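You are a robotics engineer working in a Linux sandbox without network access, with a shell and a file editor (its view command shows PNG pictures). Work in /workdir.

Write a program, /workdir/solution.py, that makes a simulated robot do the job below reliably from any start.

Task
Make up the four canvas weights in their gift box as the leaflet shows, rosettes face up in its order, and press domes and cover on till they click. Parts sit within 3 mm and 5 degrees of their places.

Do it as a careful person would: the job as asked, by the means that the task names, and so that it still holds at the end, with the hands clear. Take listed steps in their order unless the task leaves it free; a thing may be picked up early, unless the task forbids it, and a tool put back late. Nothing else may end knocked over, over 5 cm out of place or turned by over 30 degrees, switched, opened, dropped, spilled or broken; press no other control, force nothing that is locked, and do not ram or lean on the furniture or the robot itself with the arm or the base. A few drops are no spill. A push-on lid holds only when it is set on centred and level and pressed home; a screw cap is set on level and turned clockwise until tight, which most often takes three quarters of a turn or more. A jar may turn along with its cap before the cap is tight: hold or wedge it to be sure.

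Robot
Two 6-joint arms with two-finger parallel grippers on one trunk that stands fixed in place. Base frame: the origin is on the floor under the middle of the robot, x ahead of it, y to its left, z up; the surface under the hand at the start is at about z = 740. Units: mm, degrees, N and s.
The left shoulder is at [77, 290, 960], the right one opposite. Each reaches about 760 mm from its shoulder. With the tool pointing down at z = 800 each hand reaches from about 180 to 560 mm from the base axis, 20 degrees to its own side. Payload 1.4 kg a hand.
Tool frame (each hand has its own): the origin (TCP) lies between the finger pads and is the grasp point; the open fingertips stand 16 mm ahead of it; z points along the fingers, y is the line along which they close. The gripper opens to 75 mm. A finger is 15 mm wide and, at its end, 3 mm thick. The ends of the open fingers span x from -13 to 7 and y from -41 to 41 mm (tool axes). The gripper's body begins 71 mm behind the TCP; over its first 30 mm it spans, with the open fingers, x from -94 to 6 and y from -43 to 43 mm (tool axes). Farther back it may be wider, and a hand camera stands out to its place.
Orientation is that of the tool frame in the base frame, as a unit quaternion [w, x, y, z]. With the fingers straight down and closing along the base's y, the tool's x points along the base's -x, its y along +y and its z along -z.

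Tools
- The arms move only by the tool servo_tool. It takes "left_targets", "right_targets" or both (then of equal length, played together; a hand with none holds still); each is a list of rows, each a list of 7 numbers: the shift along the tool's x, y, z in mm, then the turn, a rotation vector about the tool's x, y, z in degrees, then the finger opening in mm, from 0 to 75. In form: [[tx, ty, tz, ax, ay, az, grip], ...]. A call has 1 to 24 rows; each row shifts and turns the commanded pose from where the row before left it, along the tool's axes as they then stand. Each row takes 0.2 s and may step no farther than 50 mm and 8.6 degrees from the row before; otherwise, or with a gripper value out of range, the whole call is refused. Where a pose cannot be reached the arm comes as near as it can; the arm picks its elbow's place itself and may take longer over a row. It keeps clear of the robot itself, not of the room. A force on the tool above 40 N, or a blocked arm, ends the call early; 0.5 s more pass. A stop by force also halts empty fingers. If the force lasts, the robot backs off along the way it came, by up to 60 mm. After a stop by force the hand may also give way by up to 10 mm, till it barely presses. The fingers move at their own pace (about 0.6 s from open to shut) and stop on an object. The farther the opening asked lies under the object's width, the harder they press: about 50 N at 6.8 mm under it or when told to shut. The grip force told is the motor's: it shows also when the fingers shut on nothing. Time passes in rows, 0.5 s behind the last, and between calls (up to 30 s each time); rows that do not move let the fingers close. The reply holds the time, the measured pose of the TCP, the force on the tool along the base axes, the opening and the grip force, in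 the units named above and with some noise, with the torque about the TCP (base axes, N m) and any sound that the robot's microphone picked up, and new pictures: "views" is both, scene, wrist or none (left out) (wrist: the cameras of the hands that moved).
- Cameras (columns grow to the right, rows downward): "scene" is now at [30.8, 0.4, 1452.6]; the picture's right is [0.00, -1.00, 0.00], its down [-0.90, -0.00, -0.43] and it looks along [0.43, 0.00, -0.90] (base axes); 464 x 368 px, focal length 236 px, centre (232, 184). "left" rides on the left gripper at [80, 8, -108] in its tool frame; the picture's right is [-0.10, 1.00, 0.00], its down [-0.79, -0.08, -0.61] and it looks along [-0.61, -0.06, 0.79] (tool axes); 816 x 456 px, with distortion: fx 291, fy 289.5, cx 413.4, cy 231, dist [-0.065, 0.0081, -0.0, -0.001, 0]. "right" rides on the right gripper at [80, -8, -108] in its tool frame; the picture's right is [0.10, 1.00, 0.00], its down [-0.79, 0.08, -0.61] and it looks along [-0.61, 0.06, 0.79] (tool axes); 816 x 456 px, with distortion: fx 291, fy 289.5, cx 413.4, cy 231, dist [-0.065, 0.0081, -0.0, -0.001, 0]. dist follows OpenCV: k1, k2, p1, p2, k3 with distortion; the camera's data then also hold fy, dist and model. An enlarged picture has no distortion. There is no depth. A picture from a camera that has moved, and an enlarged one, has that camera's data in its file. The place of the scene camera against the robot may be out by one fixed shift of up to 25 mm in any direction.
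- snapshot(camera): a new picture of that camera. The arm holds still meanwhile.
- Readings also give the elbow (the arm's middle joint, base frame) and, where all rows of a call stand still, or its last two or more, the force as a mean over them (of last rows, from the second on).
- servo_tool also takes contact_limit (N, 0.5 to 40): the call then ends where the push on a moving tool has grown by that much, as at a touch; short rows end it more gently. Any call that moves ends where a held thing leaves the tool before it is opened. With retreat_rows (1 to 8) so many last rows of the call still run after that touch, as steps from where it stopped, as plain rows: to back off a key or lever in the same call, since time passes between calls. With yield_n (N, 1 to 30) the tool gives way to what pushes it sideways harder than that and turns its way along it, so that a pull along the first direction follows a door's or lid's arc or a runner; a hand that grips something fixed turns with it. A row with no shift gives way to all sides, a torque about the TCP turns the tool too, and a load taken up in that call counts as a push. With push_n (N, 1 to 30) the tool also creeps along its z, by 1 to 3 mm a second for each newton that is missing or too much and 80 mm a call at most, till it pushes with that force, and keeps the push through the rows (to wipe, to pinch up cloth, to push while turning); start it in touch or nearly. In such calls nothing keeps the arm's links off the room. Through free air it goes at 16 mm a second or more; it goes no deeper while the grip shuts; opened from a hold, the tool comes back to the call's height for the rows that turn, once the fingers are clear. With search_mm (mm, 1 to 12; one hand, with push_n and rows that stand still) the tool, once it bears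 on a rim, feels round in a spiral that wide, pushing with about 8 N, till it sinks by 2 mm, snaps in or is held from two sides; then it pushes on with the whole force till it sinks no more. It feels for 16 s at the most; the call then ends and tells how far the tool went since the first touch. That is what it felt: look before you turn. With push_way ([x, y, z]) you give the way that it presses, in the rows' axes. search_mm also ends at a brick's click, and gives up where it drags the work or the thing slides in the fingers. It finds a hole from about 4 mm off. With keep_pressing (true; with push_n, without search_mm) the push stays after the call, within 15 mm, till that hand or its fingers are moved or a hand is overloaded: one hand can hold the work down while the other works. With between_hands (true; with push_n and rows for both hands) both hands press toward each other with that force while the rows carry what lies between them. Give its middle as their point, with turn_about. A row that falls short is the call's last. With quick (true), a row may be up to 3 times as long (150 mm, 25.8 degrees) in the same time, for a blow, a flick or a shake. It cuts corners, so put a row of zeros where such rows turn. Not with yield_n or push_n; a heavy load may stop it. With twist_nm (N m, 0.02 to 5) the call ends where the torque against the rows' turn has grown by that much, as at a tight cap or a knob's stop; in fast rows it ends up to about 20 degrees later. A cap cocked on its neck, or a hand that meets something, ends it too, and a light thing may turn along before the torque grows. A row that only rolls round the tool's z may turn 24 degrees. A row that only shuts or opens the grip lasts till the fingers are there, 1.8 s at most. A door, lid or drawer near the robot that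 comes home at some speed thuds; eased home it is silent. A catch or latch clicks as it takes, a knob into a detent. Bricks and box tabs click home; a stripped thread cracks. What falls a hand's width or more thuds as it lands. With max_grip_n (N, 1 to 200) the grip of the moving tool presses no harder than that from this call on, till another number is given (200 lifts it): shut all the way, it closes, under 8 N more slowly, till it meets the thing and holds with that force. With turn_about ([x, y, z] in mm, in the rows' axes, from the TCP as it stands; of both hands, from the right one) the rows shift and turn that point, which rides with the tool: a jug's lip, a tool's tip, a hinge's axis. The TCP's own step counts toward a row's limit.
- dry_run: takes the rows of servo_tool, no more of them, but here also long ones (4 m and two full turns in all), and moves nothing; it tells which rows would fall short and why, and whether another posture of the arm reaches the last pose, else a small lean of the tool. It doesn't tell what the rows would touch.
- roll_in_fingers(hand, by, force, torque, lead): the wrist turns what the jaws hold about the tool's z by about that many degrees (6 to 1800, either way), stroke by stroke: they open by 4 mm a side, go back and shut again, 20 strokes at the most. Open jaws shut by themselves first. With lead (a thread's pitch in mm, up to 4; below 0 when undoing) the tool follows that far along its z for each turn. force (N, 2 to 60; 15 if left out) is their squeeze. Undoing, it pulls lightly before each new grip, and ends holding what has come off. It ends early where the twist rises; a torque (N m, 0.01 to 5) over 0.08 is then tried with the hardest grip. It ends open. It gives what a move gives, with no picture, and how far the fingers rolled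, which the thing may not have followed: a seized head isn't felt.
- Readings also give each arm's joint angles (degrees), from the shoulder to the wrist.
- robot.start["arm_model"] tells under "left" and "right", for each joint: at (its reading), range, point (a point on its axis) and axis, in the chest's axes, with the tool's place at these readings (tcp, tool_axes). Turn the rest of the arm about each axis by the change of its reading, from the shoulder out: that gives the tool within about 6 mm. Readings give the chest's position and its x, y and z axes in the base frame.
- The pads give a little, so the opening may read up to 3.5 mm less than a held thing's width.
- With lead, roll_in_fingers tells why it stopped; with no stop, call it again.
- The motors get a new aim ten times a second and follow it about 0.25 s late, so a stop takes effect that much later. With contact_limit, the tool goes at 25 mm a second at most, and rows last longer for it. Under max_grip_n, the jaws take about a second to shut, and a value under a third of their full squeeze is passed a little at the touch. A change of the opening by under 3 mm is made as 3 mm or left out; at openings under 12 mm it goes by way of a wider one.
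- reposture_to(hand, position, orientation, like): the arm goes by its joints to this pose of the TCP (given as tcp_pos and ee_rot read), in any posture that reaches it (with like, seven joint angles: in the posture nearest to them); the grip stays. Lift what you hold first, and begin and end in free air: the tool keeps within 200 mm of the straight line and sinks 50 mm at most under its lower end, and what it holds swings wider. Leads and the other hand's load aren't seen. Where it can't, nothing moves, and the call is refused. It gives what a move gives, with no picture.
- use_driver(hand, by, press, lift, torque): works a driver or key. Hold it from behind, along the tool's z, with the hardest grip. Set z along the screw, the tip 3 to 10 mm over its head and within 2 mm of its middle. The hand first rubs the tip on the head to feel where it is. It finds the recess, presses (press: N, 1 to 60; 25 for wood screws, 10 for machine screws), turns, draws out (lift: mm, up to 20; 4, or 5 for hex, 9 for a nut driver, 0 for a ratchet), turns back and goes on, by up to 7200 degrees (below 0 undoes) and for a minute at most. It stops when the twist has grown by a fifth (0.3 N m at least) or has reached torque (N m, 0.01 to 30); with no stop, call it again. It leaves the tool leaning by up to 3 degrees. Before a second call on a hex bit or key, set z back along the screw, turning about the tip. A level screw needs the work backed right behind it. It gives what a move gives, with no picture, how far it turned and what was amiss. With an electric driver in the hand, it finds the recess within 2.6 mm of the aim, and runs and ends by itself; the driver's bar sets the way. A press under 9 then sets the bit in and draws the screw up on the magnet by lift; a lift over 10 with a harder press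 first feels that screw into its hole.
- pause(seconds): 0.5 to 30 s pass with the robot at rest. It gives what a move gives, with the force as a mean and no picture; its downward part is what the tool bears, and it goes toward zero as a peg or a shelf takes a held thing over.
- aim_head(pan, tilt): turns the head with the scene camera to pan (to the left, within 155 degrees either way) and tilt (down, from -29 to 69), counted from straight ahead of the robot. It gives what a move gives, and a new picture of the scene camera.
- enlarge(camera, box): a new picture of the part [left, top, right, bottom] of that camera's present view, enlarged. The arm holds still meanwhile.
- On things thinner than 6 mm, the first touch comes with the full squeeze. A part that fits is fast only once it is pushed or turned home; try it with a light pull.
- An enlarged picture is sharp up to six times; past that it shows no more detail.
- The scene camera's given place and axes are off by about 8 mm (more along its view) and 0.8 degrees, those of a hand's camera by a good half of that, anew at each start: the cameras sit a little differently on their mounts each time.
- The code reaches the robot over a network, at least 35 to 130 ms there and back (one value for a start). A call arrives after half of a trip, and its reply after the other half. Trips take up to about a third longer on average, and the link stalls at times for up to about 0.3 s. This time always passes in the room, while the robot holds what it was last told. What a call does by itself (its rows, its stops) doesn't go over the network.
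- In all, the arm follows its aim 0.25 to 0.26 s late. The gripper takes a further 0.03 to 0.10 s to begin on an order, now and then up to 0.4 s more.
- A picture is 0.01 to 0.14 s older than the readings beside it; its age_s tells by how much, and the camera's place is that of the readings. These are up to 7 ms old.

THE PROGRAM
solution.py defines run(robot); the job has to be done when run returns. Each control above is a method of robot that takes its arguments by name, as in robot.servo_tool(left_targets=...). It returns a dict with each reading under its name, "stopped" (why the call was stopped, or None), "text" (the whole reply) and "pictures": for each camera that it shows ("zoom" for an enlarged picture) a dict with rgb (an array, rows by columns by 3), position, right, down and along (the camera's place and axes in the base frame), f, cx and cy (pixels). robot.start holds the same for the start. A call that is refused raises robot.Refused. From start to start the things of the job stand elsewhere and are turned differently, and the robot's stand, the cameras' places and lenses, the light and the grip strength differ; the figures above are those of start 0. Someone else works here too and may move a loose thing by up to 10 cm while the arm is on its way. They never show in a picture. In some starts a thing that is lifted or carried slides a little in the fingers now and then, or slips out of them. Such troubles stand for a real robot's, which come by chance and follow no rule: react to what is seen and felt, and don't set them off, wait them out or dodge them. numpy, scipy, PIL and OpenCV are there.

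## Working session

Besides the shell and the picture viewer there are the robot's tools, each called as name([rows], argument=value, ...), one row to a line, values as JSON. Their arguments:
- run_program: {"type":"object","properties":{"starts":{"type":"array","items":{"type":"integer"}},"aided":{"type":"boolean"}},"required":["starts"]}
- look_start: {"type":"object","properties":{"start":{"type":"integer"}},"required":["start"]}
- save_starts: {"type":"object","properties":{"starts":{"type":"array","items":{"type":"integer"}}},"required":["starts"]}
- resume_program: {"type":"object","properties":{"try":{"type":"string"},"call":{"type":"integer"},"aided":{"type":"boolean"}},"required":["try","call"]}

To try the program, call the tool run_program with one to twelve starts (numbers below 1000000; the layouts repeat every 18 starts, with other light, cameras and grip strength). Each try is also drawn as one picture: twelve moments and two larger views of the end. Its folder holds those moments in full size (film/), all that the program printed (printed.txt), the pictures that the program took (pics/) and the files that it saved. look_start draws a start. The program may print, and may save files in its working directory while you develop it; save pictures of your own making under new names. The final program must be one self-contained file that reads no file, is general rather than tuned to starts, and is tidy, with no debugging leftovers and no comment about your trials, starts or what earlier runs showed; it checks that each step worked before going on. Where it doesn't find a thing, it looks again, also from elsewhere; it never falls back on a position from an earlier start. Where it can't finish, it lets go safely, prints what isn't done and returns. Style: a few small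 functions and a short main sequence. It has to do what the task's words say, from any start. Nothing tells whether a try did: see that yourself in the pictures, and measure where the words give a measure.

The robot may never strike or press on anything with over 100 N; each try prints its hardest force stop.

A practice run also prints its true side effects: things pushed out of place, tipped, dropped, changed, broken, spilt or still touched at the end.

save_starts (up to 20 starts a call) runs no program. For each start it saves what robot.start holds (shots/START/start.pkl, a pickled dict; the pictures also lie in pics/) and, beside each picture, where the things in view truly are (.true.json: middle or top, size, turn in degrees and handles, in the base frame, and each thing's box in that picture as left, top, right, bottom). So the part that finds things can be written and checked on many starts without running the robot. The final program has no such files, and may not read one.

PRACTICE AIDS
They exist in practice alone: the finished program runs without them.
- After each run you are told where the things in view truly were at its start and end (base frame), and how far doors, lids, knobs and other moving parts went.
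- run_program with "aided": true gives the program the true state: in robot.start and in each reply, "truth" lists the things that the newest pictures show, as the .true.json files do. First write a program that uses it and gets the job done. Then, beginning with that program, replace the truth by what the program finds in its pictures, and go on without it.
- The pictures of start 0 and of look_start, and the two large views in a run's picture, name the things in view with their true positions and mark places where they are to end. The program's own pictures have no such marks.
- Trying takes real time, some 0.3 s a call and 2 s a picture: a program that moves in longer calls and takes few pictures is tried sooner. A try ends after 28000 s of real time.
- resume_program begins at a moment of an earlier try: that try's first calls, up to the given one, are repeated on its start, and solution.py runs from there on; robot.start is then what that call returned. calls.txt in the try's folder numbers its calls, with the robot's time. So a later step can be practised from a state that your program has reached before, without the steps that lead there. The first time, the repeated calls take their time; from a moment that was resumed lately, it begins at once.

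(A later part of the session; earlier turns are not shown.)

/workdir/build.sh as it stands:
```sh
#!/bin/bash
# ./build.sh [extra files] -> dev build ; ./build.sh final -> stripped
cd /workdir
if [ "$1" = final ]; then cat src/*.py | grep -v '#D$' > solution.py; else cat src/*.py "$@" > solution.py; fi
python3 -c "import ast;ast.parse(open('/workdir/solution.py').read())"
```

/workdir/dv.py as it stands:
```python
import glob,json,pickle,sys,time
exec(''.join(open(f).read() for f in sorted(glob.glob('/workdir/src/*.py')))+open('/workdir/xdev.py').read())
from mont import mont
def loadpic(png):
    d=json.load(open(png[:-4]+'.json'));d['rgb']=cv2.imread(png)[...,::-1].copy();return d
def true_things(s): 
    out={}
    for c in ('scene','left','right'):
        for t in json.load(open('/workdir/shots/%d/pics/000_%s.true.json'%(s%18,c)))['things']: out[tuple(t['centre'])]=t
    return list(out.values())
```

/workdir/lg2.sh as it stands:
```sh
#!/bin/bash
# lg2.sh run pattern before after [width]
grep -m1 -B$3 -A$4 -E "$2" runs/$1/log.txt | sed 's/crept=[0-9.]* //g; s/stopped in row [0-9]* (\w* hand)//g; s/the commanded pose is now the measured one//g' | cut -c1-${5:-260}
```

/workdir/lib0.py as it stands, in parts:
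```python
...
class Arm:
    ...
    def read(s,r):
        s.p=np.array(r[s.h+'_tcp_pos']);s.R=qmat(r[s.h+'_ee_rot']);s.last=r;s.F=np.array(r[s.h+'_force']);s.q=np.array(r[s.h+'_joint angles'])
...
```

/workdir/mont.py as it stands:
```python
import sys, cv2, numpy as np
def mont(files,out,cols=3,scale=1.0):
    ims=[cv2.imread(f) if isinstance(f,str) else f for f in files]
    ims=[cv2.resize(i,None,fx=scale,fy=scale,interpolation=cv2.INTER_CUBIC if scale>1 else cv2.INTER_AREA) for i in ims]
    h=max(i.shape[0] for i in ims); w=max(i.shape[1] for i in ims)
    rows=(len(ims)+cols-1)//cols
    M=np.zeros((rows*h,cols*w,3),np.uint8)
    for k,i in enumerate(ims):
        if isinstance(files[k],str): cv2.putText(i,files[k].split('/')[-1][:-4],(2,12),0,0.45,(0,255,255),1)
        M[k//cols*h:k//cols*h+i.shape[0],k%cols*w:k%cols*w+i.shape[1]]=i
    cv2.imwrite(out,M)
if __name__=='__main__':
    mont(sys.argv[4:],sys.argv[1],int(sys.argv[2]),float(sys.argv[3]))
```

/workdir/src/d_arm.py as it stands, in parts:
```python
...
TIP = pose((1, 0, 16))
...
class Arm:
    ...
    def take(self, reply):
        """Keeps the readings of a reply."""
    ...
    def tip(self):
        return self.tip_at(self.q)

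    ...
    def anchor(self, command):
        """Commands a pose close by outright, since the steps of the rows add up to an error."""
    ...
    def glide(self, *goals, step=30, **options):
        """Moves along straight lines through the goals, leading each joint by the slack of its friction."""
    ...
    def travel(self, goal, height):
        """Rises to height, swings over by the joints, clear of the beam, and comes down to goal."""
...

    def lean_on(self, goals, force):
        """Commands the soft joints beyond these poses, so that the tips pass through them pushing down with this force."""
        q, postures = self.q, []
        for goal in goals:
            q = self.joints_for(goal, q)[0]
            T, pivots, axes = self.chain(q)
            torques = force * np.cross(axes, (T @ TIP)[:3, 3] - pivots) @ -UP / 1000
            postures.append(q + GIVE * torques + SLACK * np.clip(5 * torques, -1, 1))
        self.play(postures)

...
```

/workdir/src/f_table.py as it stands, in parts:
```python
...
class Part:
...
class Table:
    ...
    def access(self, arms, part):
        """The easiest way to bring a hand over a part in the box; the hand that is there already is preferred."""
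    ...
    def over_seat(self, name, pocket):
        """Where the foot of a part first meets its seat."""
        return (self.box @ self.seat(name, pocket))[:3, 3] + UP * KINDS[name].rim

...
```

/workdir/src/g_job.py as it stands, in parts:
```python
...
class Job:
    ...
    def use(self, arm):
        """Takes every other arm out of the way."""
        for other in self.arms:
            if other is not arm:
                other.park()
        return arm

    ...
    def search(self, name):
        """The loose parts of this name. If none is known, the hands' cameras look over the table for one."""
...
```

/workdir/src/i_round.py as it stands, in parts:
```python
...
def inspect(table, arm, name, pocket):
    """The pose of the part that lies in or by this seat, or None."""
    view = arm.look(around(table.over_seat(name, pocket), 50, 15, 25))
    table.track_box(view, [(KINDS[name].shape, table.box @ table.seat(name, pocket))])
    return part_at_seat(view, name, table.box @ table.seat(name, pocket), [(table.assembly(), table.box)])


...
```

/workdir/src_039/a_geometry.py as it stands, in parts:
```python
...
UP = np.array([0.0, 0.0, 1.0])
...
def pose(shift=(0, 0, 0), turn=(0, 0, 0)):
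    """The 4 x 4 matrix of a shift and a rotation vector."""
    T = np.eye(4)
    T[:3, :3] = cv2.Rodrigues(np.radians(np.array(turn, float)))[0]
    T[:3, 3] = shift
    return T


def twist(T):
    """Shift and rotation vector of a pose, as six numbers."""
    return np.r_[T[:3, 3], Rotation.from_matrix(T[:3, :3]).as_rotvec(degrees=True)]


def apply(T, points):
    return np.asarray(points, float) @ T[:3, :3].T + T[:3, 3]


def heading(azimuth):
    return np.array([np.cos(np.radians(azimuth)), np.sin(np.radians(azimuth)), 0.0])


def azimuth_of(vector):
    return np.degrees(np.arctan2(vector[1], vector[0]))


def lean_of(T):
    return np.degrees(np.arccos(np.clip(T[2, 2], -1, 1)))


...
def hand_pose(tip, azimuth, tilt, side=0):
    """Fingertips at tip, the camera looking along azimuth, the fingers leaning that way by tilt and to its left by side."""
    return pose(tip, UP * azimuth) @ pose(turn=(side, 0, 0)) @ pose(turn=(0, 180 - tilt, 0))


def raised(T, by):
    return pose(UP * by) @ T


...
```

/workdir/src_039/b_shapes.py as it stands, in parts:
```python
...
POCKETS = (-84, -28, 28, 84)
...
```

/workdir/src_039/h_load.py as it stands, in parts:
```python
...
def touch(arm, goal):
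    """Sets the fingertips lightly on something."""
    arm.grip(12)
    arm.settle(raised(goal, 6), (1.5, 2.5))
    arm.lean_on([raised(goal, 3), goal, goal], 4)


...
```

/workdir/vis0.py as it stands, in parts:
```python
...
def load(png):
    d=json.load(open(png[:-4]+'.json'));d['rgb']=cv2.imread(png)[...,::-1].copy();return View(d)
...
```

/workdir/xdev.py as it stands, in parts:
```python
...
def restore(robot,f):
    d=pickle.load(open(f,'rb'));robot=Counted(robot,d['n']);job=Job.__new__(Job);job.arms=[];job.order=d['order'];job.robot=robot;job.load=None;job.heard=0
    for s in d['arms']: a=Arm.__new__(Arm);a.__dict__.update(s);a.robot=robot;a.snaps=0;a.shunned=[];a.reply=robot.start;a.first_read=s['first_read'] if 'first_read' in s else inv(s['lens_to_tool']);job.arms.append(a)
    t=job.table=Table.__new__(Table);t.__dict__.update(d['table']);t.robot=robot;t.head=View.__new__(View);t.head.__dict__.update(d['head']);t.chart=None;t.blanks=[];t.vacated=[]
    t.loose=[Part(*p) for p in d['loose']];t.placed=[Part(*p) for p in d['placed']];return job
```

```bash
cd /workdir && python3 - <<'EOF'
from dv import *
for s in range(0,18,3):
    d=pickle.load(open('shots/%d/start.pkl'%s,'rb'));print(s,d['chest position'],d['arm_model']['left']['point'][0],d['pictures']['scene']['position'])
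for f in sorted(glob.glob('runs/043_*/ck*ready.pkl')):
    d=pickle.load(open(f,'rb'));s=int(f.split('start')[1].split('/')[0]);t=[t for t in true_things(s) if 'box' in t['name']][0]
    print(s,[a['pivots'][0] for a in d['arms']],'box err',d['table']['box'][:2,3]-t['centre'][:2],'head corr',d['table']['correction'][:3,3],[twist(a['stand'])[:3] for a in d['arms']])
EOF
grep -E "map " runs/043_start67/log.txt | tail -1 | cut -c1-300
```

```text
0 [0.1, 0.0, 959.9] [60.0, 300.0, -40.9] [  30.8    0.4 1452.6]
3 [-0.1, 0.1, 959.9] [60.0, 300.0, -40.9] [  43.     7.5 1463.4]
6 [-0.1, -0.0, 960.1] [60.0, 300.0, -40.9] [  34.6   -3.1 1455.7]
9 [-0.0, 0.0, 959.9] [60.0, 300.0, -40.9] [  25.5   22.9 1451.4]
12 [-0.1, -0.1, 960.0] [60.0, 300.0, -40.9] [  36.5  -10.7 1457.8]
15 [-0.1, 0.1, 959.9] [60.0, 300.0, -40.9] [  33.5    0.3 1454.8]
54 [array([ 59.9, 300. , 919.1]), array([  60.1, -300. ,  919.1])] box err [-4.9  7. ] head corr [-5.6 10.8 -2.7] [array([-0. , -0.2,  3.7]), array([1.5, 0.9, 1.6])]
55 [array([ 60.1, 300. , 919.1]), array([  60.1, -300. ,  919.1])] box err [-0.4  0.5] head corr [  0.3 -19.7 -14.9] [array([-0.5, -1.6, -0.3]), array([-0. , -0.2,  1.7])]
58 [array([ 59.9, 300.2, 919.1]), array([  60.1, -299.8,  919.1])] box err [  8.6 -26.4] head corr [ 15.4 -13.4 -13.9] [array([-0.1, -0.3,  3. ]), array([ 5.7, -9.9,  0.9])]
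59 [array([ 60.1, 300. , 919.2]), array([  60.1, -300. ,  919.2])] box err [-4.1 -4.6] head corr [ -4.7  -7.3 -13.6] [array([-0. , -0.2,  4.4]), array([  7.9, -12.1,  -0.3])]
60 [array([ 60.2, 299.8, 919.1]), array([  60.2, -300.2,  919.1])] box err [-13.3  -5.2] head corr [  1.3 -10.5  -9.7] [array([-0.1, -0. ,  0. ]), array([-10.3,  -1.8,   2.6])]
61 [array([ 60.1, 300.2, 919.2]), array([  60.1, -299.8,  919.2])] box err [-12.6  -2.1] head corr [-4.9 -6.  -4.1] [array([-0.1, -0. ,  0.2]), array([-5.8, -0.2,  0.9])]
62 [array([ 59.7, 300. , 919. ]), array([  59.9, -300. ,  919. ])] box err [-18.3 -17.2] head corr [-11.3 -24.4  -0.4] [array([-0. , -0.3,  0.4]), array([-3.6, -5.3, -6.5])]
63 [array([ 60.2, 299.9, 919. ]), array([  60.2, -300.1,  919. ])] box err [5.4 6.8] head corr [  1.9  12.  -17.1] [array([-0.1, -0.2,  6.5]), array([ 9.1,  4.7, -1.4])]
66 [array([ 59.8, 300.1, 919.2]), array([  59.8, -299.9,  919.2])] box err [-12.9  11.2] head corr [-6.8 23.7 -1.6] [array([-0.1, -0.2, -0.3]), array([-3.5,  7.6, -0.4])]
67 [array([ 60. , 300.1, 919.2]), array([  60. , -299.9,  919.2])] box err [-30.1   3.1] head corr [-16.4   2.5 -16.2] [array([-22.2,  -1.9,   0.5]), array([ 0.1, -0.1, -2.2])]
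69 [array([ 60. , 300.1, 919.2]), array([  60. , -299.9,  919.2])] box err [-6.6 -6.2] head corr [ -5.2 -12.1 -10.5] [array([-0.1, -0. ,  1.6]), array([-1.6, -3.4,  1.5])]
70 [array([ 59.9, 299.9, 919.1]), array([  59.9, -300.1,  919.1])] box err [-19.    0.8] head corr [-24.5 -11.3 -11.1] [array([0. , 0.1, 0.3]), array([-6.5,  3.5, -3. ])]
100| BOX=[-1.2 -1.2 -2.1] head=0.83 by=[1.3 -1.7 -1.4 -0.0 0.0 -0.4] map do488,-275 do174,-265 co420,-68
```

```bash
cd /workdir && for s in 58 60 61; do echo "#### $s"; ./lg2.sh 043_start$s "== cover" 0 70 210 | grep -v "^[0-9]*| sup=" | sed 's/map .*//' ; done
```

```text
#### 58
123| == cover left 9.57 [0.0 -0.9 22.4 -0.0 179.7 -11.0]
123| head=0.86 by=[2.0 -1.1 -3.9 0.0 -0.0 -1.5] sup=0.60
126| miss=[2.1 -0.6 3.1 0.9 0.3 -1.1] w=61.10
128| box=0.80 moved=[2.4 0.4 -2.6] held=[0.5 -0.4 -1.0 -0.4 0.1 0.1] sup=0.71 rel 46 [-0.6 2.9 47.1 -0.2 -0.4 0.1] [0.7 -0.9 0.8]
130| box=0.72 moved=[0.8 0.2 0.2] held=[-0.2 -0.1 1.3 0.5 0.7 0.2] sup=0.72 rel 46 [-0.9 -0.6 47.6 -0.2 -0.6 0.3] [-2.6 1.9 -1.0]
132| held=[-0.5 0.0 -2.0 0.8 0.8 -0.3] sup=0.58 rel 12 [-1.1 -5.7 11.2 -6.7 -0.8 0.4] [-1.6 0.4 -0.5]
134| held=[-1.0 -0.0 -0.8 0.2 -0.2 -0.2] sup=0.58 rel 12 [-1.0 -0.1 10.3 0.5 -0.2 -0.1] [-1.3 -1.0 -0.7]
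136| held=[0.5 0.1 0.3 0.9 0.7 0.1] sup=0.57 rel 1 [0.3 -0.8 1.3 0.5 0.8 -0.1] [0.9 0.1 0.1]
136| box=0.71 moved=[-4.1 -3.5 1.0] RES [3.7 0.1 0.2 0.2 1.2 -0.0] 0.74
137| == cover left 3.03 [0.0 0.9 22.4 0.0 179.7 11.0]
137| head=0.73 by=[4.5 -2.2 -1.6 -0.0 -0.0 -1.3] sup=0.71
140| miss=[-0.3 1.3 -2.6 -0.4 -0.1 0.1] w=61.10
142| box=0.63 moved=[5.4 6.6 -3.1] held=[0.3 -0.0 4.6 -0.1 2.5 0.1] sup=0.60 rel 46 [6.6 -5.7 52.2 -0.3 1.8 -0.4] [3.1 -0.7 -0.4]
144| box=0.62 moved=[0.8 2.4 0.7] held=[-0.1 0.2 0.9 1.4 0.1 0.1] sup=0.65 rel 46 [2.3 -0.7 46.1 1.0 -0.5 -0.1] [0.7 -0.7 -0.9]
146| held=[-1.3 0.5 0.3 0.8 0.2 -0.0] sup=0.55 rel 12 [-1.7 0.8 11.3 0.7 0.9 0.1] [-1.7 0.3 -0.5]
148| held=[-1.6 0.0 0.1 -0.1 0.0 -0.0] sup=0.58 rel 12 [-2.1 0.2 11.8 0.4 0.6 -0.0] [-2.3 0.8 -0.4]
150| held=[-0.0 0.1 0.6 0.0 -0.4 0.2] sup=0.63 rel 12 [0.0 -0.3 12.2 0.2 -0.4 0.2] [1.2 -1.2 -1.3]
152| held=[-0.3 0.5 0.3 0.3 0.2 0.2] sup=0.62 rel 1 [-0.2 -0.4 2.7 -0.1 0.4 0.0] [0.4 -0.8 4.7]
152| box=0.65 moved=[-5.6 -8.4 1.4] RES [2.2 0.0 -0.2 0.9 0.0 0.0] 0.74
153| 8 13.40 11 16.90 heard=snap 14 17.60 [-0.9 2.8 -0.8]
#### 60
128| == cover left 4.59 [0.0 0.9 22.4 1.7 159.7 9.8]
128| head=0.84 by=[-1.0 -0.3 0.7 0.0 0.0 0.2] sup=0.66
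131| miss=[4.9 2.1 -3.7 -0.4 0.6 -0.3] w=60.80
131| stopped=: the held thing left the tool;  stopped in row 7 (left ha=the held thing left the tool;  TROUBLE the left arm stopped: : the held thing left the tool; 
131| BOX=[0.2 1.3 0.7] head=0.84 by=[-1.1 -0.3 0.6 0.0 0.0 0.1] 
131| == cover left 4.30 [0.0 0.9 22.4 0.9 169.7 10.4]
131| head=0.83 by=[-1.1 -0.3 0.5 0.0 0.0 0.1] sup=0.60
134| miss=[1.2 1.0 2.3 0.1 0.1 0.1] w=61.40
136| box=0.63 moved=[0.7 0.2 0.9] held=[0.8 1.8 -0.7 -0.3 -0.0 -0.0] sup=0.66 rel 46 [1.1 0.3 43.1 -0.3 0.2 1.1] [1.4 -1.1 -0.6]
138| box=0.63 moved=[0.4 0.1 -0.0] held=[1.5 0.4 -0.2 0.3 0.3 0.2] sup=0.61 rel 46 [1.7 0.7 45.5 -0.4 1.0 0.2] [-0.5 0.5 -2.4]
140| held=[0.2 0.4 0.8 0.1 0.2 0.1] sup=0.57 rel 12 [1.0 0.3 13.1 0.2 0.6 0.1] [-1.8 2.0 -0.8]
142| held=[-0.4 0.4 -0.4 1.7 -0.0 -0.6] sup=0.59 rel 1 [0.3 0.5 5.5 2.4 -0.9 -0.8] [-2.4 -0.6 9.0]
144| held=[-0.5 -0.7 0.4 -0.3 0.1 -0.2] sup=0.57 rel 12 [0.3 -0.7 12.1 -0.9 -0.1 -0.0] [-1.8 2.0 -1.0]
146| held=[-0.1 -0.0 -0.5 0.6 -0.6 -0.3] sup=0.53 rel 1 [1.4 -0.1 0.4 1.0 -0.8 -0.3] [0.1 -0.8 3.0]
146| box=0.56 moved=[-0.1 0.5 -0.4] RES [0.7 0.2 1.8 0.8 0.6 -0.1] 0.73
147| 8 10.90 11 13.60 heard=snap 14 17.10 [-3.8 -0.6 -3.4]
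#### 61
120| == cover left 7.41 [0.0 -0.9 22.4 -1.7 -159.7 9.8]
120| head=0.85 by=[-2.0 -0.4 1.2 0.0 -0.0 0.4] sup=0.73
123| miss=[-1.3 -3.0 -3.6 0.2 -0.9 0.2] w=61.20
125| box=0.69 moved=[0.4 -5.0 2.2] held=[-0.0 -2.5 5.0 -0.0 -1.0 -0.5] sup=0.73 rel 46 [4.6 -1.6 47.9 -0.6 -1.3 -0.4] [1.4 -0.8 -1.6]
127| box=0.70 moved=[0.2 0.3 0.1] held=[-0.6 0.0 0.3 -0.2 0.2 -0.1] sup=0.67 rel 46 [-1.0 1.6 45.3 -0.5 0.6 -0.2] [1.6 -0.3 -0.5]
129| held=[-1.0 0.2 0.6 -0.2 -0.6 0.2] sup=0.67 rel 12 [-1.2 0.5 12.9 0.1 0.2 0.0] [-2.2 0.2 -1.3]
131| held=[0.1 0.1 0.4 0.1 -0.4 0.4] sup=0.67 rel 12 [0.2 -0.0 12.1 0.0 -0.8 0.3] [-0.6 0.4 -0.3]
133| held=[-0.6 0.4 0.2 0.1 -0.2 0.1] sup=0.58 rel 1 [-2.1 1.8 4.5 -0.0 1.4 -0.2] [1.7 0.2 4.9]
135| held=[0.8 0.6 -1.0 2.0 -1.1 0.2] sup=0.64 rel 12 [0.9 0.8 12.6 3.0 -2.5 0.1] [1.0 -0.5 -0.7]
137| held=[0.1 0.0 0.0 0.1 -0.1 -0.0] sup=0.68 rel 12 [0.9 0.6 12.7 2.9 -2.5 -0.1] [1.3 -0.8 -1.0]
139| held=[0.0 0.1 0.7 0.5 -0.3 0.2] sup=0.59 rel 1 [-1.0 3.0 6.0 0.3 1.0 -0.1] [1.5 0.6 3.6]
141| held=[-0.5 0.3 -0.1 0.3 -0.2 -0.1] sup=0.63 rel 12 [-0.7 2.2 11.3 1.5 -1.4 -0.2] [-1.8 0.0 -2.1]
143| held=[-0.5 0.1 -0.5 0.3 -0.1 -0.0] sup=0.61 rel 12 [-0.8 1.8 10.7 1.8 -1.8 -0.1] [-0.4 -0.1 -2.0]
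145| held=[-0.1 -0.0 -0.0 -0.0 0.0 0.0] sup=0.61 rel 12 [-0.8 1.8 10.7 1.8 -1.8 -0.1] [-0.4 -0.1 -2.0]
147| held=[0.0 -0.0 -0.0 -0.0 0.0 -0.0] sup=0.60 rel 12 [-0.8 1.7 10.6 1.7 -1.7 -0.1] [-0.4 -0.1 -2.0]
149| held=[0.0 -0.4 0.5 -0.8 -0.3 0.2] sup=0.58 rel 1 [-0.8 2.3 5.3 -0.4 0.9 -0.1] [-2.0 -0.3 6.8]
149| TROUBLE the cover does not go down on the box
149| BOX=[-0.4 3.9 -1.1] head=0.81 by=[3.6 1.1 -1.0 -0.0 -0.0 0.6] 
149| == cover left 7.29 [0.0 -0.9 22.4 -0.9 -169.7 10.4]
149| head=0.81 by=[3.6 1.1 -1.0 -0.0 -0.0 0.6] sup=0.24
150| TROUBLE the cover part is not where it was
150| BOX=[-0.3 3.9 -1.2] head=0.81 by=[3.6 1.1 -1.0 -0.0 -0.0 0.6] 
150| == cover left 4.89 [0.0 0.0 22.9 -0.0 -170.0 -0.0]
150| head=0.80 by=[3.6 1.1 -1.0 -0.0 -0.0 0.6] sup=0.78
153| miss=[0.2 -0.8 -0.3 -0.4 -0.3 -0.2] w=59.40
155| box=0.69 moved=[-0.8 0.9 0.2] held=[-0.7 -1.8 0.3 0.5 0.0 -0.0] sup=0.70 rel 46 [-1.0 -2.7 47.6 0.3 -0.3 -0.1] [2.3 -0.4 -0.7]
157| box=0.71 moved=[0.3 0.3 -0.3] held=[0.5 -0.1 0.6 -0.1 -0.3 0.1] sup=0.73 rel 46 [0.2 0.3 47.2 0.8 -0.7 -0.0] [-1.2 0.4 -1.9]
159| held=[0.5 -0.1 0.1 -0.1 0.3 -0.1] sup=0.66 rel 12 [0.8 0.4 10.8 -0.1 -0.0 -0.0] [-1.6 0.5 -1.2]
161| held=[0.2 -0.2 0.6 -0.2 0.5 -0.5] sup=0.59 rel 1 [-0.5 0.1 3.8 -0.3 0.4 -0.5] [0.6 0.3 3.0]
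163| held=[0.2 0.4 -0.0 0.3 0.1 0.2] sup=0.63 rel 12 [0.0 -0.3 12.6 -0.2 -0.1 0.3] [1.3 0.9 0.8]
165| held=[-0.5 -0.0 0.9 0.0 0.4 0.1] sup=0.60 rel 1 [-3.0 -0.8 9.9 -0.3 1.0 -0.1] [-0.4 0.4 5.8]
167| held=[0.6 -0.4 -0.0 -0.0 0.7 -0.2] sup=0.61 rel 12 [-0.9 0.1 10.0 0.5 1.3 0.1] [-1.3 -0.5 1.6]
169| held=[0.6 -0.0 -0.4 0.1 0.2 -0.1] sup=0.63 rel 1 [-1.5 -0.3 9.1 0.3 1.6 0.1] [0.9 0.4 4.3]
169| TROUBLE the cover does not go down on the box
169| BOX=[-0.7 2.6 -1.5] head=0.78 by=[2.3 1.1 -0.8 -0.0 0.0 1.1] 
169| == cover left 5.01 [0.0 0.0 22.9 0.0 160.0 0.0]
169| head=0.78 by=[2.3 1.1 -0.9 -0.0 0.0 1.1] sup=0.73
172| miss=[-1.1 -0.6 1.1 -0.0 0.2 0.5] w=59.40
174| box=0.65 moved=[-0.9 1.3 -1.2] held=[-0.0 -0.4 0.4 -0.3 -0.0 -0.2] sup=0.81 rel 46 [2.5 1.3 47.8 0.4 0.1 -0.8] [1.6 -0.3 -0.7]
176| box=0.68 moved=[-0.3 -0.1 0.2] held=[1.3 -0.1 -0.2 -0.1 0.1 0.0] sup=0.81 rel 46 [0.9 0.5 45.2 0.3 1.0 -0.4] [2.4 -0.6 -0.7]
178| held=[0.1 0.3 0.4 0.2 -0.0 0.0] sup=0.75 rel 12 [0.2 0.3 12.3 0.0 0.5 -0.1] [-3.8 1.3 -0.4]
180| held=[0.9 -0.1 -0.3 0.0 0.3 -0.1] sup=0.72 rel 1 [0.3 -0.4 1.6 -0.0 -0.1 0.0] [1.5 -0.4 4.1]
180| box=0.58 moved=[-0.4 1.7 0.1] RES [-0.2 -0.8 0.5 -0.3 0.9 -0.2] 0.75
181| heard=snap [-4.5 2.3 -1.4]
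```

```bash
cd /workdir && cat > m_ins2.py <<'EOF'
import re,glob,sys,collections
import numpy as np
R=collections.defaultdict(list)
for d in sorted(sum([glob.glob('/workdir/runs/%s_start*'%a) for a in sys.argv[2:]],[])):
    txt=open(d+'/log.txt').read()
    for blk in re.split(r'(?=\n\d+\| .*?== (?:shell|slug|red|yellow|green|blue|dome|cover))',txt)[1:]:
        m=re.search(r'(\d+)\| .*?== (\w+) (-?\d+) (\w+) ([\d.]+) (-?\d+)',blk)
        if not m: continue
        n='disc' if m[2] in('red','yellow','green','blue') else m[2]
        miss=re.findall(r'moved=.*?miss=\[([^\]]*)\]',blk)
        R[n].append((d[-2:],m[1],m[4][0],int(m[6]),len(miss),miss[-1] if miss else None,blk.count('BLOCKED'),blk.count('rub '),re.findall(r'RES \[([^\]]*)\] ([\d.]+)',blk)[:2]))
for n,L in R.items():
    print(n,len(L),'looks %.1f'%np.mean([l[4] for l in L]),'blocked',sum(l[6]>0 for l in L),'rubbed',sum(l[7]>0 for l in L))
    if n in sys.argv[1]:
        for l in L:
            if l[6] or l[7] or 'all' in sys.argv[1]: print('   ',*l)
EOF
python3 m_ins2.py slug,disc,shell,dome 043 | cut -c1-170
```

```text
shell 52 looks 2.9 blocked 1 rubbed 0
    55 19 l 41 5 0.3 -0.3 0.6 1 0 [('0.4 0.2 -0.1 -0.0 -0.1', '0.85')]
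slug 52 looks 3.2 blocked 9 rubbed 14
    54 42 l 0 4 0.3 0.1 -0.3 1 0 [('-0.1 -0.6 0.2 0.9 0.2', '1.00')]
    55 34 l 41 4 -0.3 0.6 -0.5 0 1 [('-1.1 1.2 0.1 0.4 -0.1', '0.38'), ('1.5 1.2 5.3 10.6 -15.7', '0.58')]
    55 50 r 20 3 -0.5 0.2 -0.4 1 1 [('-0.2 -0.2 -0.0 1.0 -1.1', '0.30'), ('0.3 -0.7 5.5 -17.5 -5.4', '0.80')]
    58 46 l 28 3 -0.1 -0.0 0.3 1 0 [('0.0 -0.1 0.1 0.4 0.0', '1.00')]
    58 53 l 0 3 -0.4 -0.7 0.0 1 0 [('0.5 0.2 0.1 -0.0 0.6', '1.00')]
    59 36 l 0 5 -0.3 0.1 -0.5 0 1 [('-0.8 -1.1 -0.0 0.8 0.9', '0.55'), ('-0.5 1.6 5.2 18.6 5.9', '0.78')]
    59 54 l 20 2 0.5 0.6 0.4 0 1 [('-0.2 1.1 0.0 -0.8 -0.8', '0.62'), ('0.2 -1.6 5.2 -17.0 2.9', '1.00')]
    60 41 l -24 4 0.6 -0.5 -0.6 0 1 [('0.3 -0.6 -0.0 2.7 1.3', '0.37'), ('0.2 2.0 5.3 19.8 -1.5', '1.00')]
    60 59 l 20 4 -0.1 -0.3 1.0 1 1 [('-0.9 1.4 0.0 -2.4 0.3', '0.53'), ('-1.6 -1.4 5.5 -12.5 13.0', '0.68')]
    61 33 r 0 5 0.3 0.7 -1.0 1 0 [('-0.2 0.2 0.2 -0.7 0.5', '1.00')]
    61 48 l 0 3 -0.3 -0.9 -0.7 0 1 [('0.9 -0.8 -0.0 -0.7 -0.0', '0.62'), ('-2.1 -0.2 5.4 0.3 19.2', '0.85')]
    61 55 l 0 4 0.5 -0.3 0.2 1 0 [('-0.5 0.7 0.0 -0.4 -0.1', '1.00')]
    62 51 l -12 3 -0.4 -0.4 0.8 0 1 [('-0.2 0.3 0.0 -1.1 -0.5', '0.42'), ('1.2 1.2 5.3 12.9 -10.2', '0.97')]
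    62 58 l 20 3 -0.5 0.6 0.2 0 1 [('-0.4 -0.6 0.1 2.1 -1.4', '0.45'), ('2.0 0.4 5.2 2.7 -18.7', '0.73')]
    63 38 l -12 3 0.7 0.4 0.2 0 1 [('0.7 -0.6 0.1 1.6 2.4', '0.40'), ('-0.8 1.9 5.4 17.0 6.7', '0.63')]
    63 52 l 35 3 -0.2 -0.8 0.5 0 1 [('-0.8 1.4 0.1 -1.3 1.4', '0.37'), ('-0.0 -1.5 5.4 -14.9 -5.6', '1.00')]
    66 57 l 10 4 0.5 -0.7 -0.5 1 0 [('0.5 -0.1 0.1 -0.4 0.5', '1.00')]
    69 43 l 0 3 0.5 -0.5 -0.5 0 1 [('0.3 0.0 -0.1 -0.0 1.7', '0.72'), ('-2.0 0.3 5.2 4.2 17.9', '0.83')]
    69 57 l -12 4 -0.5 -0.6 -0.1 0 1 [('0.9 -0.1 0.0 0.3 0.0', '0.55'), ('-1.4 1.6 5.3 6.2 16.5', '0.88')]
    70 38 l -12 5 0.5 -0.4 -0.4 1 0 [('0.4 0.5 0.2 -0.2 -0.2', '1.00')]
    70 51 l 0 5 0.1 0.7 0.8 0 1 [('-0.4 0.5 0.0 -2.3 -1.9', '0.52'), ('0.5 -2.1 5.1 -13.7 -11.8', '0.98')]
disc 46 looks 3.8 blocked 20 rubbed 2
    54 65 r 0 2 -0.3 0.1 -0.3 0 2 [('-1.0 0.7 3.0 0.1 -2.4', '1.00'), ('-0.8 0.5 2.8 -0.3 -3.2', '1.00')]
    54 78 r 0 4 -0.4 -0.2 0.0 1 0 [('0.4 -0.3 -0.1 -0.4 0.1', '0.97')]
    54 86 r 20 3 -0.1 -0.5 0.1 1 0 [('1.3 -1.3 -0.6 -0.3 0.1', '0.95')]
    55 64 r 35 4 -0.2 -0.2 0.0 1 0 [('0.3 0.3 0.1 -1.4 0.4', '0.80')]
    55 78 r 35 5 0.3 -0.4 -0.2 1 0 [('0.3 -1.0 -0.3 0.1 0.0', '0.91')]
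    58 59 r 28 4 0.0 -0.4 -0.2 1 0 [('-0.8 0.4 0.7 -0.4 -0.3', '0.78'), ('1.7 -0.4 0.4 0.1 -0.2', '0.91')]
    58 66 r 35 6 0.0 -0.3 0.1 1 0 [('-0.9 0.1 0.4 -0.6 0.1', '0.74'), ('1.5 -0.3 0.6 0.4 -0.0', '0.91')]
    58 76 l 28 4 0.8 0.1 -0.3 1 0 [('-0.5 0.1 -0.2 0.2 0.1', '1.00')]
    59 73 r 10 4 -0.0 0.3 -0.4 1 0 [('-1.5 -1.0 -0.3 0.5 0.2', '0.79')]
    60 73 r 20 3 0.1 0.1 0.5 1 0 [('-0.1 0.0 0.2 -0.5 0.4', '0.95')]
    60 80 r 0 4 0.3 -0.0 0.2 1 0 [('1.2 -1.1 0.6 -0.4 -0.7', '0.94')]
    60 87 r 20 7 -0.8 0.3 0.2 1 0 [('-0.3 0.9 2.0 -0.2 1.0', '0.92')]
    60 97 r 0 3 -0.6 -0.7 0.4 1 0 [('-1.1 0.8 -0.4 0.4 0.2', '0.94')]
    61 86 r 41 4 0.3 -0.6 0.5 1 0 [('1.6 -0.4 -0.2 0.6 0.9', '0.86')]
    63 74 r 35 5 0.1 -0.7 -0.2 1 0 [('-1.6 -0.3 0.3 -0.2 0.1', '0.90')]
    63 82 r 35 4 0.5 0.3 0.1 1 0 [('-1.1 0.2 0.1 -0.2 0.8', '0.86')]
    67 72 r 0 4 0.1 -0.2 0.8 1 2 [('1.0 -0.6 2.5 0.4 1.4', '1.00'), ('1.0 -0.6 2.4 0.5 1.3', '1.00')]
    69 65 r 0 4 0.8 0.5 1.2 1 0 [('-0.0 0.3 0.6 -1.6 -0.9', '0.88')]
    69 72 r 20 3 0.4 0.6 1.0 1 0 [('-0.1 0.4 0.1 0.5 0.5', '0.94')]
    70 65 r 35 5 0.4 0.2 0.7 1 0 [('-1.1 0.7 0.3 0.0 0.3', '0.92')]
    70 88 r 0 4 -0.8 -0.5 1.1 1 0 [('0.5 0.1 0.9 -0.6 0.9', '0.89')]
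dome 44 looks 3.1 blocked 2 rubbed 0
    60 103 l 0 3 -0.8 0.2 1.0 1 0 [('0.0 -0.2 1.3 -0.6 -1.4', '0.76'), ('-0.0 -0.3 1.4 -0.6 -1.3', '0.77')]
    63 116 r 0 5 -0.5 0.9 1.4 1 0 [('0.4 0.3 0.1 -0.8 1.2', '0.79')]
```

```bash
cd /workdir && cat > m_wedge.py <<'EOF'
import re,glob,sys,pickle
import numpy as np
np.set_printoptions(precision=1,suppress=True,linewidth=200)
rows=[]
for d in sorted(sum([glob.glob('/workdir/runs/%s_start*'%a) for a in sys.argv[1:]],[])):
    txt=open(d+'/log.txt').read();tr=open(d+'/trace.txt').read().split('\n')
    box=pickle.load(open(glob.glob(d+'/ck*ready.pkl')[0],'rb'))['table']['box']
    for blk in re.split(r'(?=\n\d+\| .*?== (?:shell|slug|red|yellow|green|blue|dome|cover))',txt)[1:]:
        m=re.search(r'(\d+)\| .*?== (\w+) (-?\d+) (\w+) ([\d.]+) (-?\d+) (-?\d+)',blk)
        if not m or m[2]!='slug': continue
        ms=re.findall(r'(\d+)\| [^\n]*moved=[^\n]*?miss=\[([^\]]*)\]',blk)
        res=re.findall(r'RES \[([^\]]*)\] ([\d.]+)',blk.split('rub ')[0])
        if not ms or not res: continue
        v=int(ms[-1][0])+1;miss=np.array(ms[-1][1].split(),float)
        k=[i for i,l in enumerate(tr) if ' v%d '%v in l]
        if len(k)<2: continue
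        P=[np.array(eval(re.search(r'\[[^\]]*\]',tr[i])[0])) for i in (k[0]-1,k[0],k[1])]
        q=eval(re.search(r'q(\[[^\]]*\])',tr[k[0]])[1])
        w='rub ' in blk;r=np.array(res[-1][0].split(),float)
        hi=box[:3,:3]@np.array([-r[4],r[3],0]);hi/=np.linalg.norm(hi)+1e-9
        rows.append((w,miss,P[1]-P[0],P[2]-P[1],hi,q))
        if w: print(d[-2:],v,m[6],'miss',miss,'anchor',P[1]-P[0],'open',P[2]-P[1],'high',hi[:2],'az',-q[0]+q[6])
for w in (0,1):
    R=[r for r in rows if r[0]==w];print(w,len(R),'|miss|',np.mean([np.linalg.norm(r[1][:2]) for r in R]),'|anchor|',np.mean([np.linalg.norm(r[2][:2]) for r in R]),'|sum|',np.mean([np.linalg.norm((r[1]+r[2])[:2]) for r in R]),'|sum2|',np.mean([np.linalg.norm((r[1]+r[2]+r[3]/2)[:2]) for r in R]))
R=[r for r in rows if r[0]]
print('along high: miss',np.array([r[1]@r[4] for r in R]),'\nanchor',np.array([r[2]@r[4] for r in R]),'\nopen',np.array([r[3]@r[4] for r in R]))
print('high in hand frame',np.array([(np.degrees(np.arctan2(r[4][1],r[4][0]))-(-r[5][0]+r[5][6])+180)%360-180 for r in R]))
EOF
python3 m_wedge.py 043; grep -oh "crept=[0-9.]*" runs/043_start5*/log.txt | cut -d= -f2 | sort -n | awk '{a[NR]=$1}END{print a[int(NR*.5)],a[int(NR*.9)],a[int(NR*.99)]}'
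```

```text
55 40 41 miss [-0.3  0.6 -0.5] anchor [-0.6  0.5 -0.2] open [ 0.3 -0.2  0.2] high [-0.5 -0.9] az -40.8
55 55 20 miss [-0.5  0.2 -0.4] anchor [-0.4 -0.5 -0.6] open [-0.4  0.2  0.1] high [-0.9 -0.3] az -51.099999999999994
59 43 0 miss [-0.3  0.1 -0.5] anchor [-0.6 -0.8  0.1] open [0.  0.5 0.1] high [-1.  -0.2] az -116.7
59 58 20 miss [0.5 0.6 0.4] anchor [0.2 0.7 0. ] open [0. 0. 0.] high [ 1.  -0.2] az -57.400000000000006
60 47 -24 miss [ 0.6 -0.5 -0.6] anchor [-0.4 -0.8  0.1] open [0.1 0.2 0.4] high [ 1. -0.] az -103.4
60 65 20 miss [-0.1 -0.3  1. ] anchor [-1.4  0.6 -0.5] open [ 1.9 -1.2  1.2] high [-0.7  0.7] az -41.6
61 53 0 miss [-0.3 -0.9 -0.7] anchor [-0.1 -1.  -0.7] open [0.1 0.4 0. ] high [-0.1 -1. ] az -73.0
62 56 -12 miss [-0.4 -0.4  0.8] anchor [-0.4 -0.6 -0.1] open [ 0.  -0.1 -0.1] high [-0.7  0.7] az -74.3
62 63 20 miss [-0.5  0.6  0.2] anchor [0.6 1.7 0.2] open [-0.3 -0.7  0.1] high [-0.1  1. ] az -64.3
63 43 -12 miss [0.7 0.4 0.2] anchor [ 0.3 -0.5 -0.1] open [0.3 0.9 0.3] high [0.9 0.4] az -43.1
63 57 35 miss [-0.2 -0.8  0.5] anchor [0.2 0.7 0. ] open [0. 0. 0.] high [-0.9 -0.4] az -52.599999999999994
69 49 0 miss [ 0.5 -0.5 -0.5] anchor [-0.5 -0.6 -0.1] open [0.4 0.4 0.1] high [-0.3 -1. ] az -118.2
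69 63 -12 miss [-0.5 -0.6 -0.1] anchor [-1.1 -0.1 -0.1] open [0.2 0.1 0.6] high [-0.4 -0.9] az -75.1
70 58 0 miss [0.1 0.7 0.8] anchor [0.4 0.3 0.2] open [-0.1 -0.1  0. ] high [-0.7 -0.7] az -47.5
0 34 |miss| 0.5661321736762841 |anchor| 0.4972896200639619 |sum| 0.7171924848527496 |sum2| 0.807316569662964
1 14 |miss| 0.68038010440614 |anchor| 0.913747921078109 |sum| 1.3161072539962462 |sum2| 1.1870963213394192
along high: miss [-0.4  0.4  0.3  0.3  0.6 -0.1  0.9  0.   0.6  0.8  0.5  0.3  0.7 -0.6] 
anchor [-0.2  0.5  0.8  0.  -0.4  1.4  1.  -0.1  1.7  0.1 -0.5  0.7  0.5 -0.5] 
open [ 0.   0.3 -0.1  0.   0.1 -2.2 -0.4 -0.1 -0.7  0.6  0.  -0.5 -0.2  0.1]
high in hand frame [ -76.8 -108.9  -50.4   43.1  101.5  177.9  -22.6 -148.6  158.    67.2 -104.2   12.7  -37.8  -87. ]
0.46 0.80 1.31
```

```bash
cd /workdir && python3 - <<'EOF'
def sub(f,a,b):
    s=open(f).read();assert s.count(a)==1,(f,a,s.count(a));open(f,'w').write(s.replace(a,b))
f='src/d_arm.py'
sub(f,'''    def lean_on(self, goals, force):
        """Commands the soft joints beyond these poses, so that the tips pass through them pushing down with this force."""''',
'''    def lean_on(self, goals, force, aside=0):
        """Commands the soft joints beyond these poses, so that the tips pass through them pushing down with force, and aside."""''')
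sub(f,"torques = force * np.cross(axes, (T @ TIP)[:3, 3] - pivots) @ -UP / 1000","torques = np.cross(axes, (T @ TIP)[:3, 3] - pivots) @ (aside - force * UP) / 1000")
EOF
cat > exp27.py <<'EOF'
def run(robot):
    job=restore(robot,CK);table=job.table
    for a in job.arms: a.take(robot.start);a.command=a.read;a.opening=75
    job.arms[0].anchor(job.arms[0].read);job.arms[1].anchor(job.arms[1].read)
    table.loose=[p for p in table.loose if p.name!='slug']
    for x in POCKETS:
        if x<pocket: table.placed.append(Part('slug',table.seat('slug',x)))
    plan=table.access(job.arms,Part('slug',pose(table.over_seat('slug',pocket))));arm=job.use(plan.arm)
    for remedy in REM+['']:
        arm.opening=75
        def hand(p): return hand_pose(p,plan.azimuth,plan.tilt)
        seat=table.box@table.seat('slug',pocket);A=hand(apply(seat,UP*36));arm.travel(A,A[2,3])
        T=inspect(table,arm,'slug',pocket);seat=table.box@table.seat('slug',pocket)
        print('state',twist(inv(seat)@T),lean_of(inv(seat)@T),'tilt',plan.tilt,'next',remedy)
        if T is None or lean_of(inv(seat)@T)<9 or not remedy: break
        out=-heading(azimuth_of(T[:3,2]))
        at,down,side=remedy
        goal=hand(apply(T,UP*12)+at*out+UP*(at*0.32+2))
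        touch(arm,goal);print(' touch',arm.tip[:3,3]-goal[:3,3],arm.force,out)
        for a in (0.4,0.7,1,0.3):
            arm.lean_on([goal]*2,max(4,down*a),a*side*out);d=arm.tip[:3,3]-goal[:3,3];print('  a',a,np.array([d@out,d@np.cross(UP,out),d[2]]),np.array([-arm.force@out,arm.force[2]]))
        arm.lean_on([goal]*2,2);arm.glide(raised(goal,25),step=8)
EOF
cat > x_cfg.py <<EOF
CK='$(ls /workdir/runs/043_start62/ck*shells.pkl)';pocket=84;REM=[(5,5,5),(5,12,4),(0,5,-5),(5,20,0)]
EOF
grep -E " v63 " runs/043_start62/trace.txt | cut -c1-120; ./build.sh xdev.py x_cfg.py exp27.py; grep -n "" runs/043_start62/calls.txt | sed -n '410,440p' | cut -c1-100
```

```text
416 v63 l rows1 g-1 [464.9, 208.4, 791.0] F[-0.5, -0.3, 0.2] w29.1 gf16 q[12.2, 34.4, 0.0, 104.4, 25.6, 77.0, -52.1] 
417 v63 l rows1 g39 [464.6, 207.7, 791.1] F[0.4, 0.8, 0.1] w39.0 gf0 q[12.4, 34.4, 0.0, 104.4, 25.6, 77.0, -52.1] 
418 v63 l rows4 g39 [461.8, 216.6, 821.3] F[0.3, -1.3, -0.9] w39.0 gf0 q[11.2, 29.8, 0.0, 103.9, 30.6, 76.6, -53.4] 
419 v63 l rows19 g75 [459.0, 207.6, 804.6] F[-3.0, -0.3, -0.3] w75.0 gf0 q[9.2, 42.8, 0.0, 86.0, 48.7, 91.6, 47.5] 
420 v63 l rows1 g-1 [459.1, 207.6, 804.6] F[-2.7, 1.1, 0.5] w75.0 gf0 q[9.2, 42.8, 0.0, 86.0, 48.7, 91.6, 47.5] 
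410:410 512.2 s enlarge
411:411 514.4 s servo_tool
412:412 515.4 s servo_tool
413:413 516.3 s servo_tool
414:414 517.5 s servo_tool
415:415 517.5 s enlarge
416:416 519.3 s reposture_to
417:417 520.1 s servo_tool
418:418 521.5 s servo_tool
419:419 526.1 s servo_tool
420:420 526.9 s reposture_to
421:421 526.9 s enlarge
422:422 529.3 s reposture_to
423:423 530.6 s servo_tool
424:424 531.6 s servo_tool
425:425 532.6 s servo_tool
426:426 533.5 s servo_tool
427:427 534.7 s servo_tool
428:428 536.4 s servo_tool
429:429 537.6 s servo_tool
430:430 538.8 s servo_tool
431:431 539.5 s reposture_to
432:432 539.6 s enlarge
433:433 541.7 s reposture_to
434:434 542.9 s servo_tool
435:435 543.8 s servo_tool
436:436 545.0 s servo_tool
437:437 546.2 s servo_tool
438:438 547.3 s servo_tool
439:439 548.5 s servo_tool
440:440 549.7 s servo_tool
```

resume_program(try="043_start62", call=420)

```text
start 62: the program ran to its end; ended at 592 s after 63 calls; force stops 0; side effects: none; picture: runs/044_start62/film.png
truly, at the start (base frame, mm): gift box base middle [455.0, 127.0, 748.0], turned -95.0 degrees; weight shell middle [448.0, 381.0, 750.0], turned 97.0 degrees; steel slug middle [282.0, 180.0, 746.0], turned -29.0 degrees; rosette disc middle [531.0, -141.0, 757.0], turned -90.0 degrees; weight shell middle [351.0, 225.0, 750.0], turned 59.0 degrees; steel slug middle [324.0, 300.0, 746.0], turned 95.0 degrees; rosette disc middle [461.0, -71.0, 757.0], turned -90.0 degrees; weight shell middle [392.0, 307.0, 750.0], turned -80.0 degrees; steel slug middle [608.0, 425.0, 746.0], turned 82.0 degrees; rosette disc middle [531.0, -71.0, 757.0], turned -90.0 degrees; weight shell middle [319.0, 390.0, 750.0], turned 63.0 degrees; steel slug middle [480.0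, 299.0, 746.0], turned 103.0 degrees; rosette disc middle [461.0, -141.0, 757.0], turned -90.0 degrees; gold-rimmed dome middle [363.0, -28.0, 749.0], turned -15.0 degrees; gold-rimmed dome middle [456.0, -239.0, 749.0], turned 61.0 degrees; gold-rimmed dome middle [324.0, -213.0, 749.0], turned -44.0 degrees
truly, at the end (base frame, mm): gift box base middle [455.0, 127.0, 748.0], turned -95.0 degrees; weight shell middle [457.0, 155.0, 760.0], turned 124.0 degrees; steel slug middle [447.0, 43.0, 760.0], turned -122.0 degrees; rosette disc middle [531.0, -141.0, 757.0], turned -90.0 degrees; weight shell middle [448.0, 43.0, 760.0], turned 85.0 degrees; steel slug middle [457.0, 154.0, 760.0], turned 15.0 degrees; rosette disc middle [461.0, -71.0, 757.0], turned -90.0 degrees; weight shell middle [452.0, 99.0, 760.0], turned 151.0 degrees; steel slug middle [461.0, 210.0, 765.0], turned 10.0 degrees; rosette disc middle [531.0, -71.0, 757.0], turned -90.0 degrees; weight shell middle [461.0, 210.0, 760.0], turned 73.0 degrees; steel slug middle [452.0, 98.0, 760.0], turned 150.0 degrees; rosette disc middle [461.0, -141.0, 757.0], turned -90.0 degrees; gold-rimmed dome middle [363.0, -28.0, 749.0], turned -15.0 degrees; gold-rimmed dome middle [456.0, -239.0, 749.0], turned 61.0 degrees; gold-rimmed dome middle [324.0, -213.0, 749.0], turned -44.0 degrees
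state [  1.9   0.3   5.2   3.  -18.9   0.2] 19.122330506062426 tilt 0 next (5, 5, 5)
 touch [-4.7  1.1 -1.1] [0.  1.  6.6] [-0.1  1.  -0. ]
  a 0.4 [ 7.6  5.1 -2.8] [2.4 5. ]
  a 0.7 [ 8.2  5.7 -2.9] [2.6 5.3]
  a 1 [ 9.   6.  -3.2] [3.6 7. ]
  a 0.3 [ 7.5  5.  -2.7] [-0.2  5.6]
state [  0.9   1.5   5.4  11.9 -13.3  -0.9] 17.839026247905633 tilt 0 next (5, 12, 4)
 touch [-4.2  0.9 -1.1] [-0.8  0.2  6.2] [-0.6  0.8 -0. ]
  a 0.4 [ 8.5  2.4 -3.9] [2.4 6.5]
  a 0.7 [10.2  3.4 -4.9] [ 3.4 10.5]
  a 1 [11.3  4.2 -5.7] [ 2.1 12.6]
  a 0.3 [ 9.1  2.7 -3.9] [0.5 7.4]
state [  1.3   1.6   5.2  13.3 -12.1   0.1] 17.9627110908394 tilt 0 next (0, 5, -5)
 touch [-1.8  1.5 -0.6] [ 1.  -0.2  7.2] [-0.7  0.7 -0. ]
  a 0.4 [-0.2  2.  -0.2] [-1.4  4.6]
  a 0.7 [-16.2   0.7  -3. ] [-0.6 -0.6]
  a 1 [-22.7   0.5  -3.5] [-2.   0.2]
  a 0.3 [-17.4   0.4  -6. ] [3.5 4.4]
state [  0.9   1.9   5.4  13.2 -11.3  -0.8] 17.433511987098488 tilt 0 next (5, 20, 0)
 touch [-3.4  1.3 -3.8] [1.3 0.1 3.9] [-0.7  0.7 -0. ]
  a 0.4 [ 4.2  0.6 -4.7] [0.8 9.9]
  a 0.7 [ 4.5  2.  -6.4] [ 0.8 16.5]
  a 1 [ 5.2  1.6 -7.5] [-0.9 20.9]
  a 0.3 [ 3.9  1.2 -4.6] [-0.1  9.1]
state [ 0.5  1.7  5.4 14.2 -9.7 -0.9] 17.191978654723727 tilt 0 next
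```

```bash
cd /workdir && sed -i 's|^            arm.lean_on(\[goal\]\*2,max(4,down\*a),a\*side\*out);|            arm.lean_on([goal]*2,max(4,down*a),a*side*out);a==1 and show(arm.look(around(seat[:3,3],35,0,25)),[],"press");|; s|print(. touch.,|show(arm.look(around(seat[:3,3],35,0,25)),[],"touch");print(" touch",|' exp27.py && grep -n "show(" exp27.py | cut -c1-140 && ./build.sh xdev.py x_cfg.py exp27.py
```

```text
19:        touch(arm,goal);show(arm.look(around(seat[:3,3],35,0,25)),[],"touch");print(" touch",arm.tip[:3,3]-goal[:3,3],arm.force,out)
21:            arm.lean_on([goal]*2,max(4,down*a),a*side*out);a==1 and show(arm.look(around(seat[:3,3],35,0,25)),[],"press");d=arm.tip[:3,3]
```

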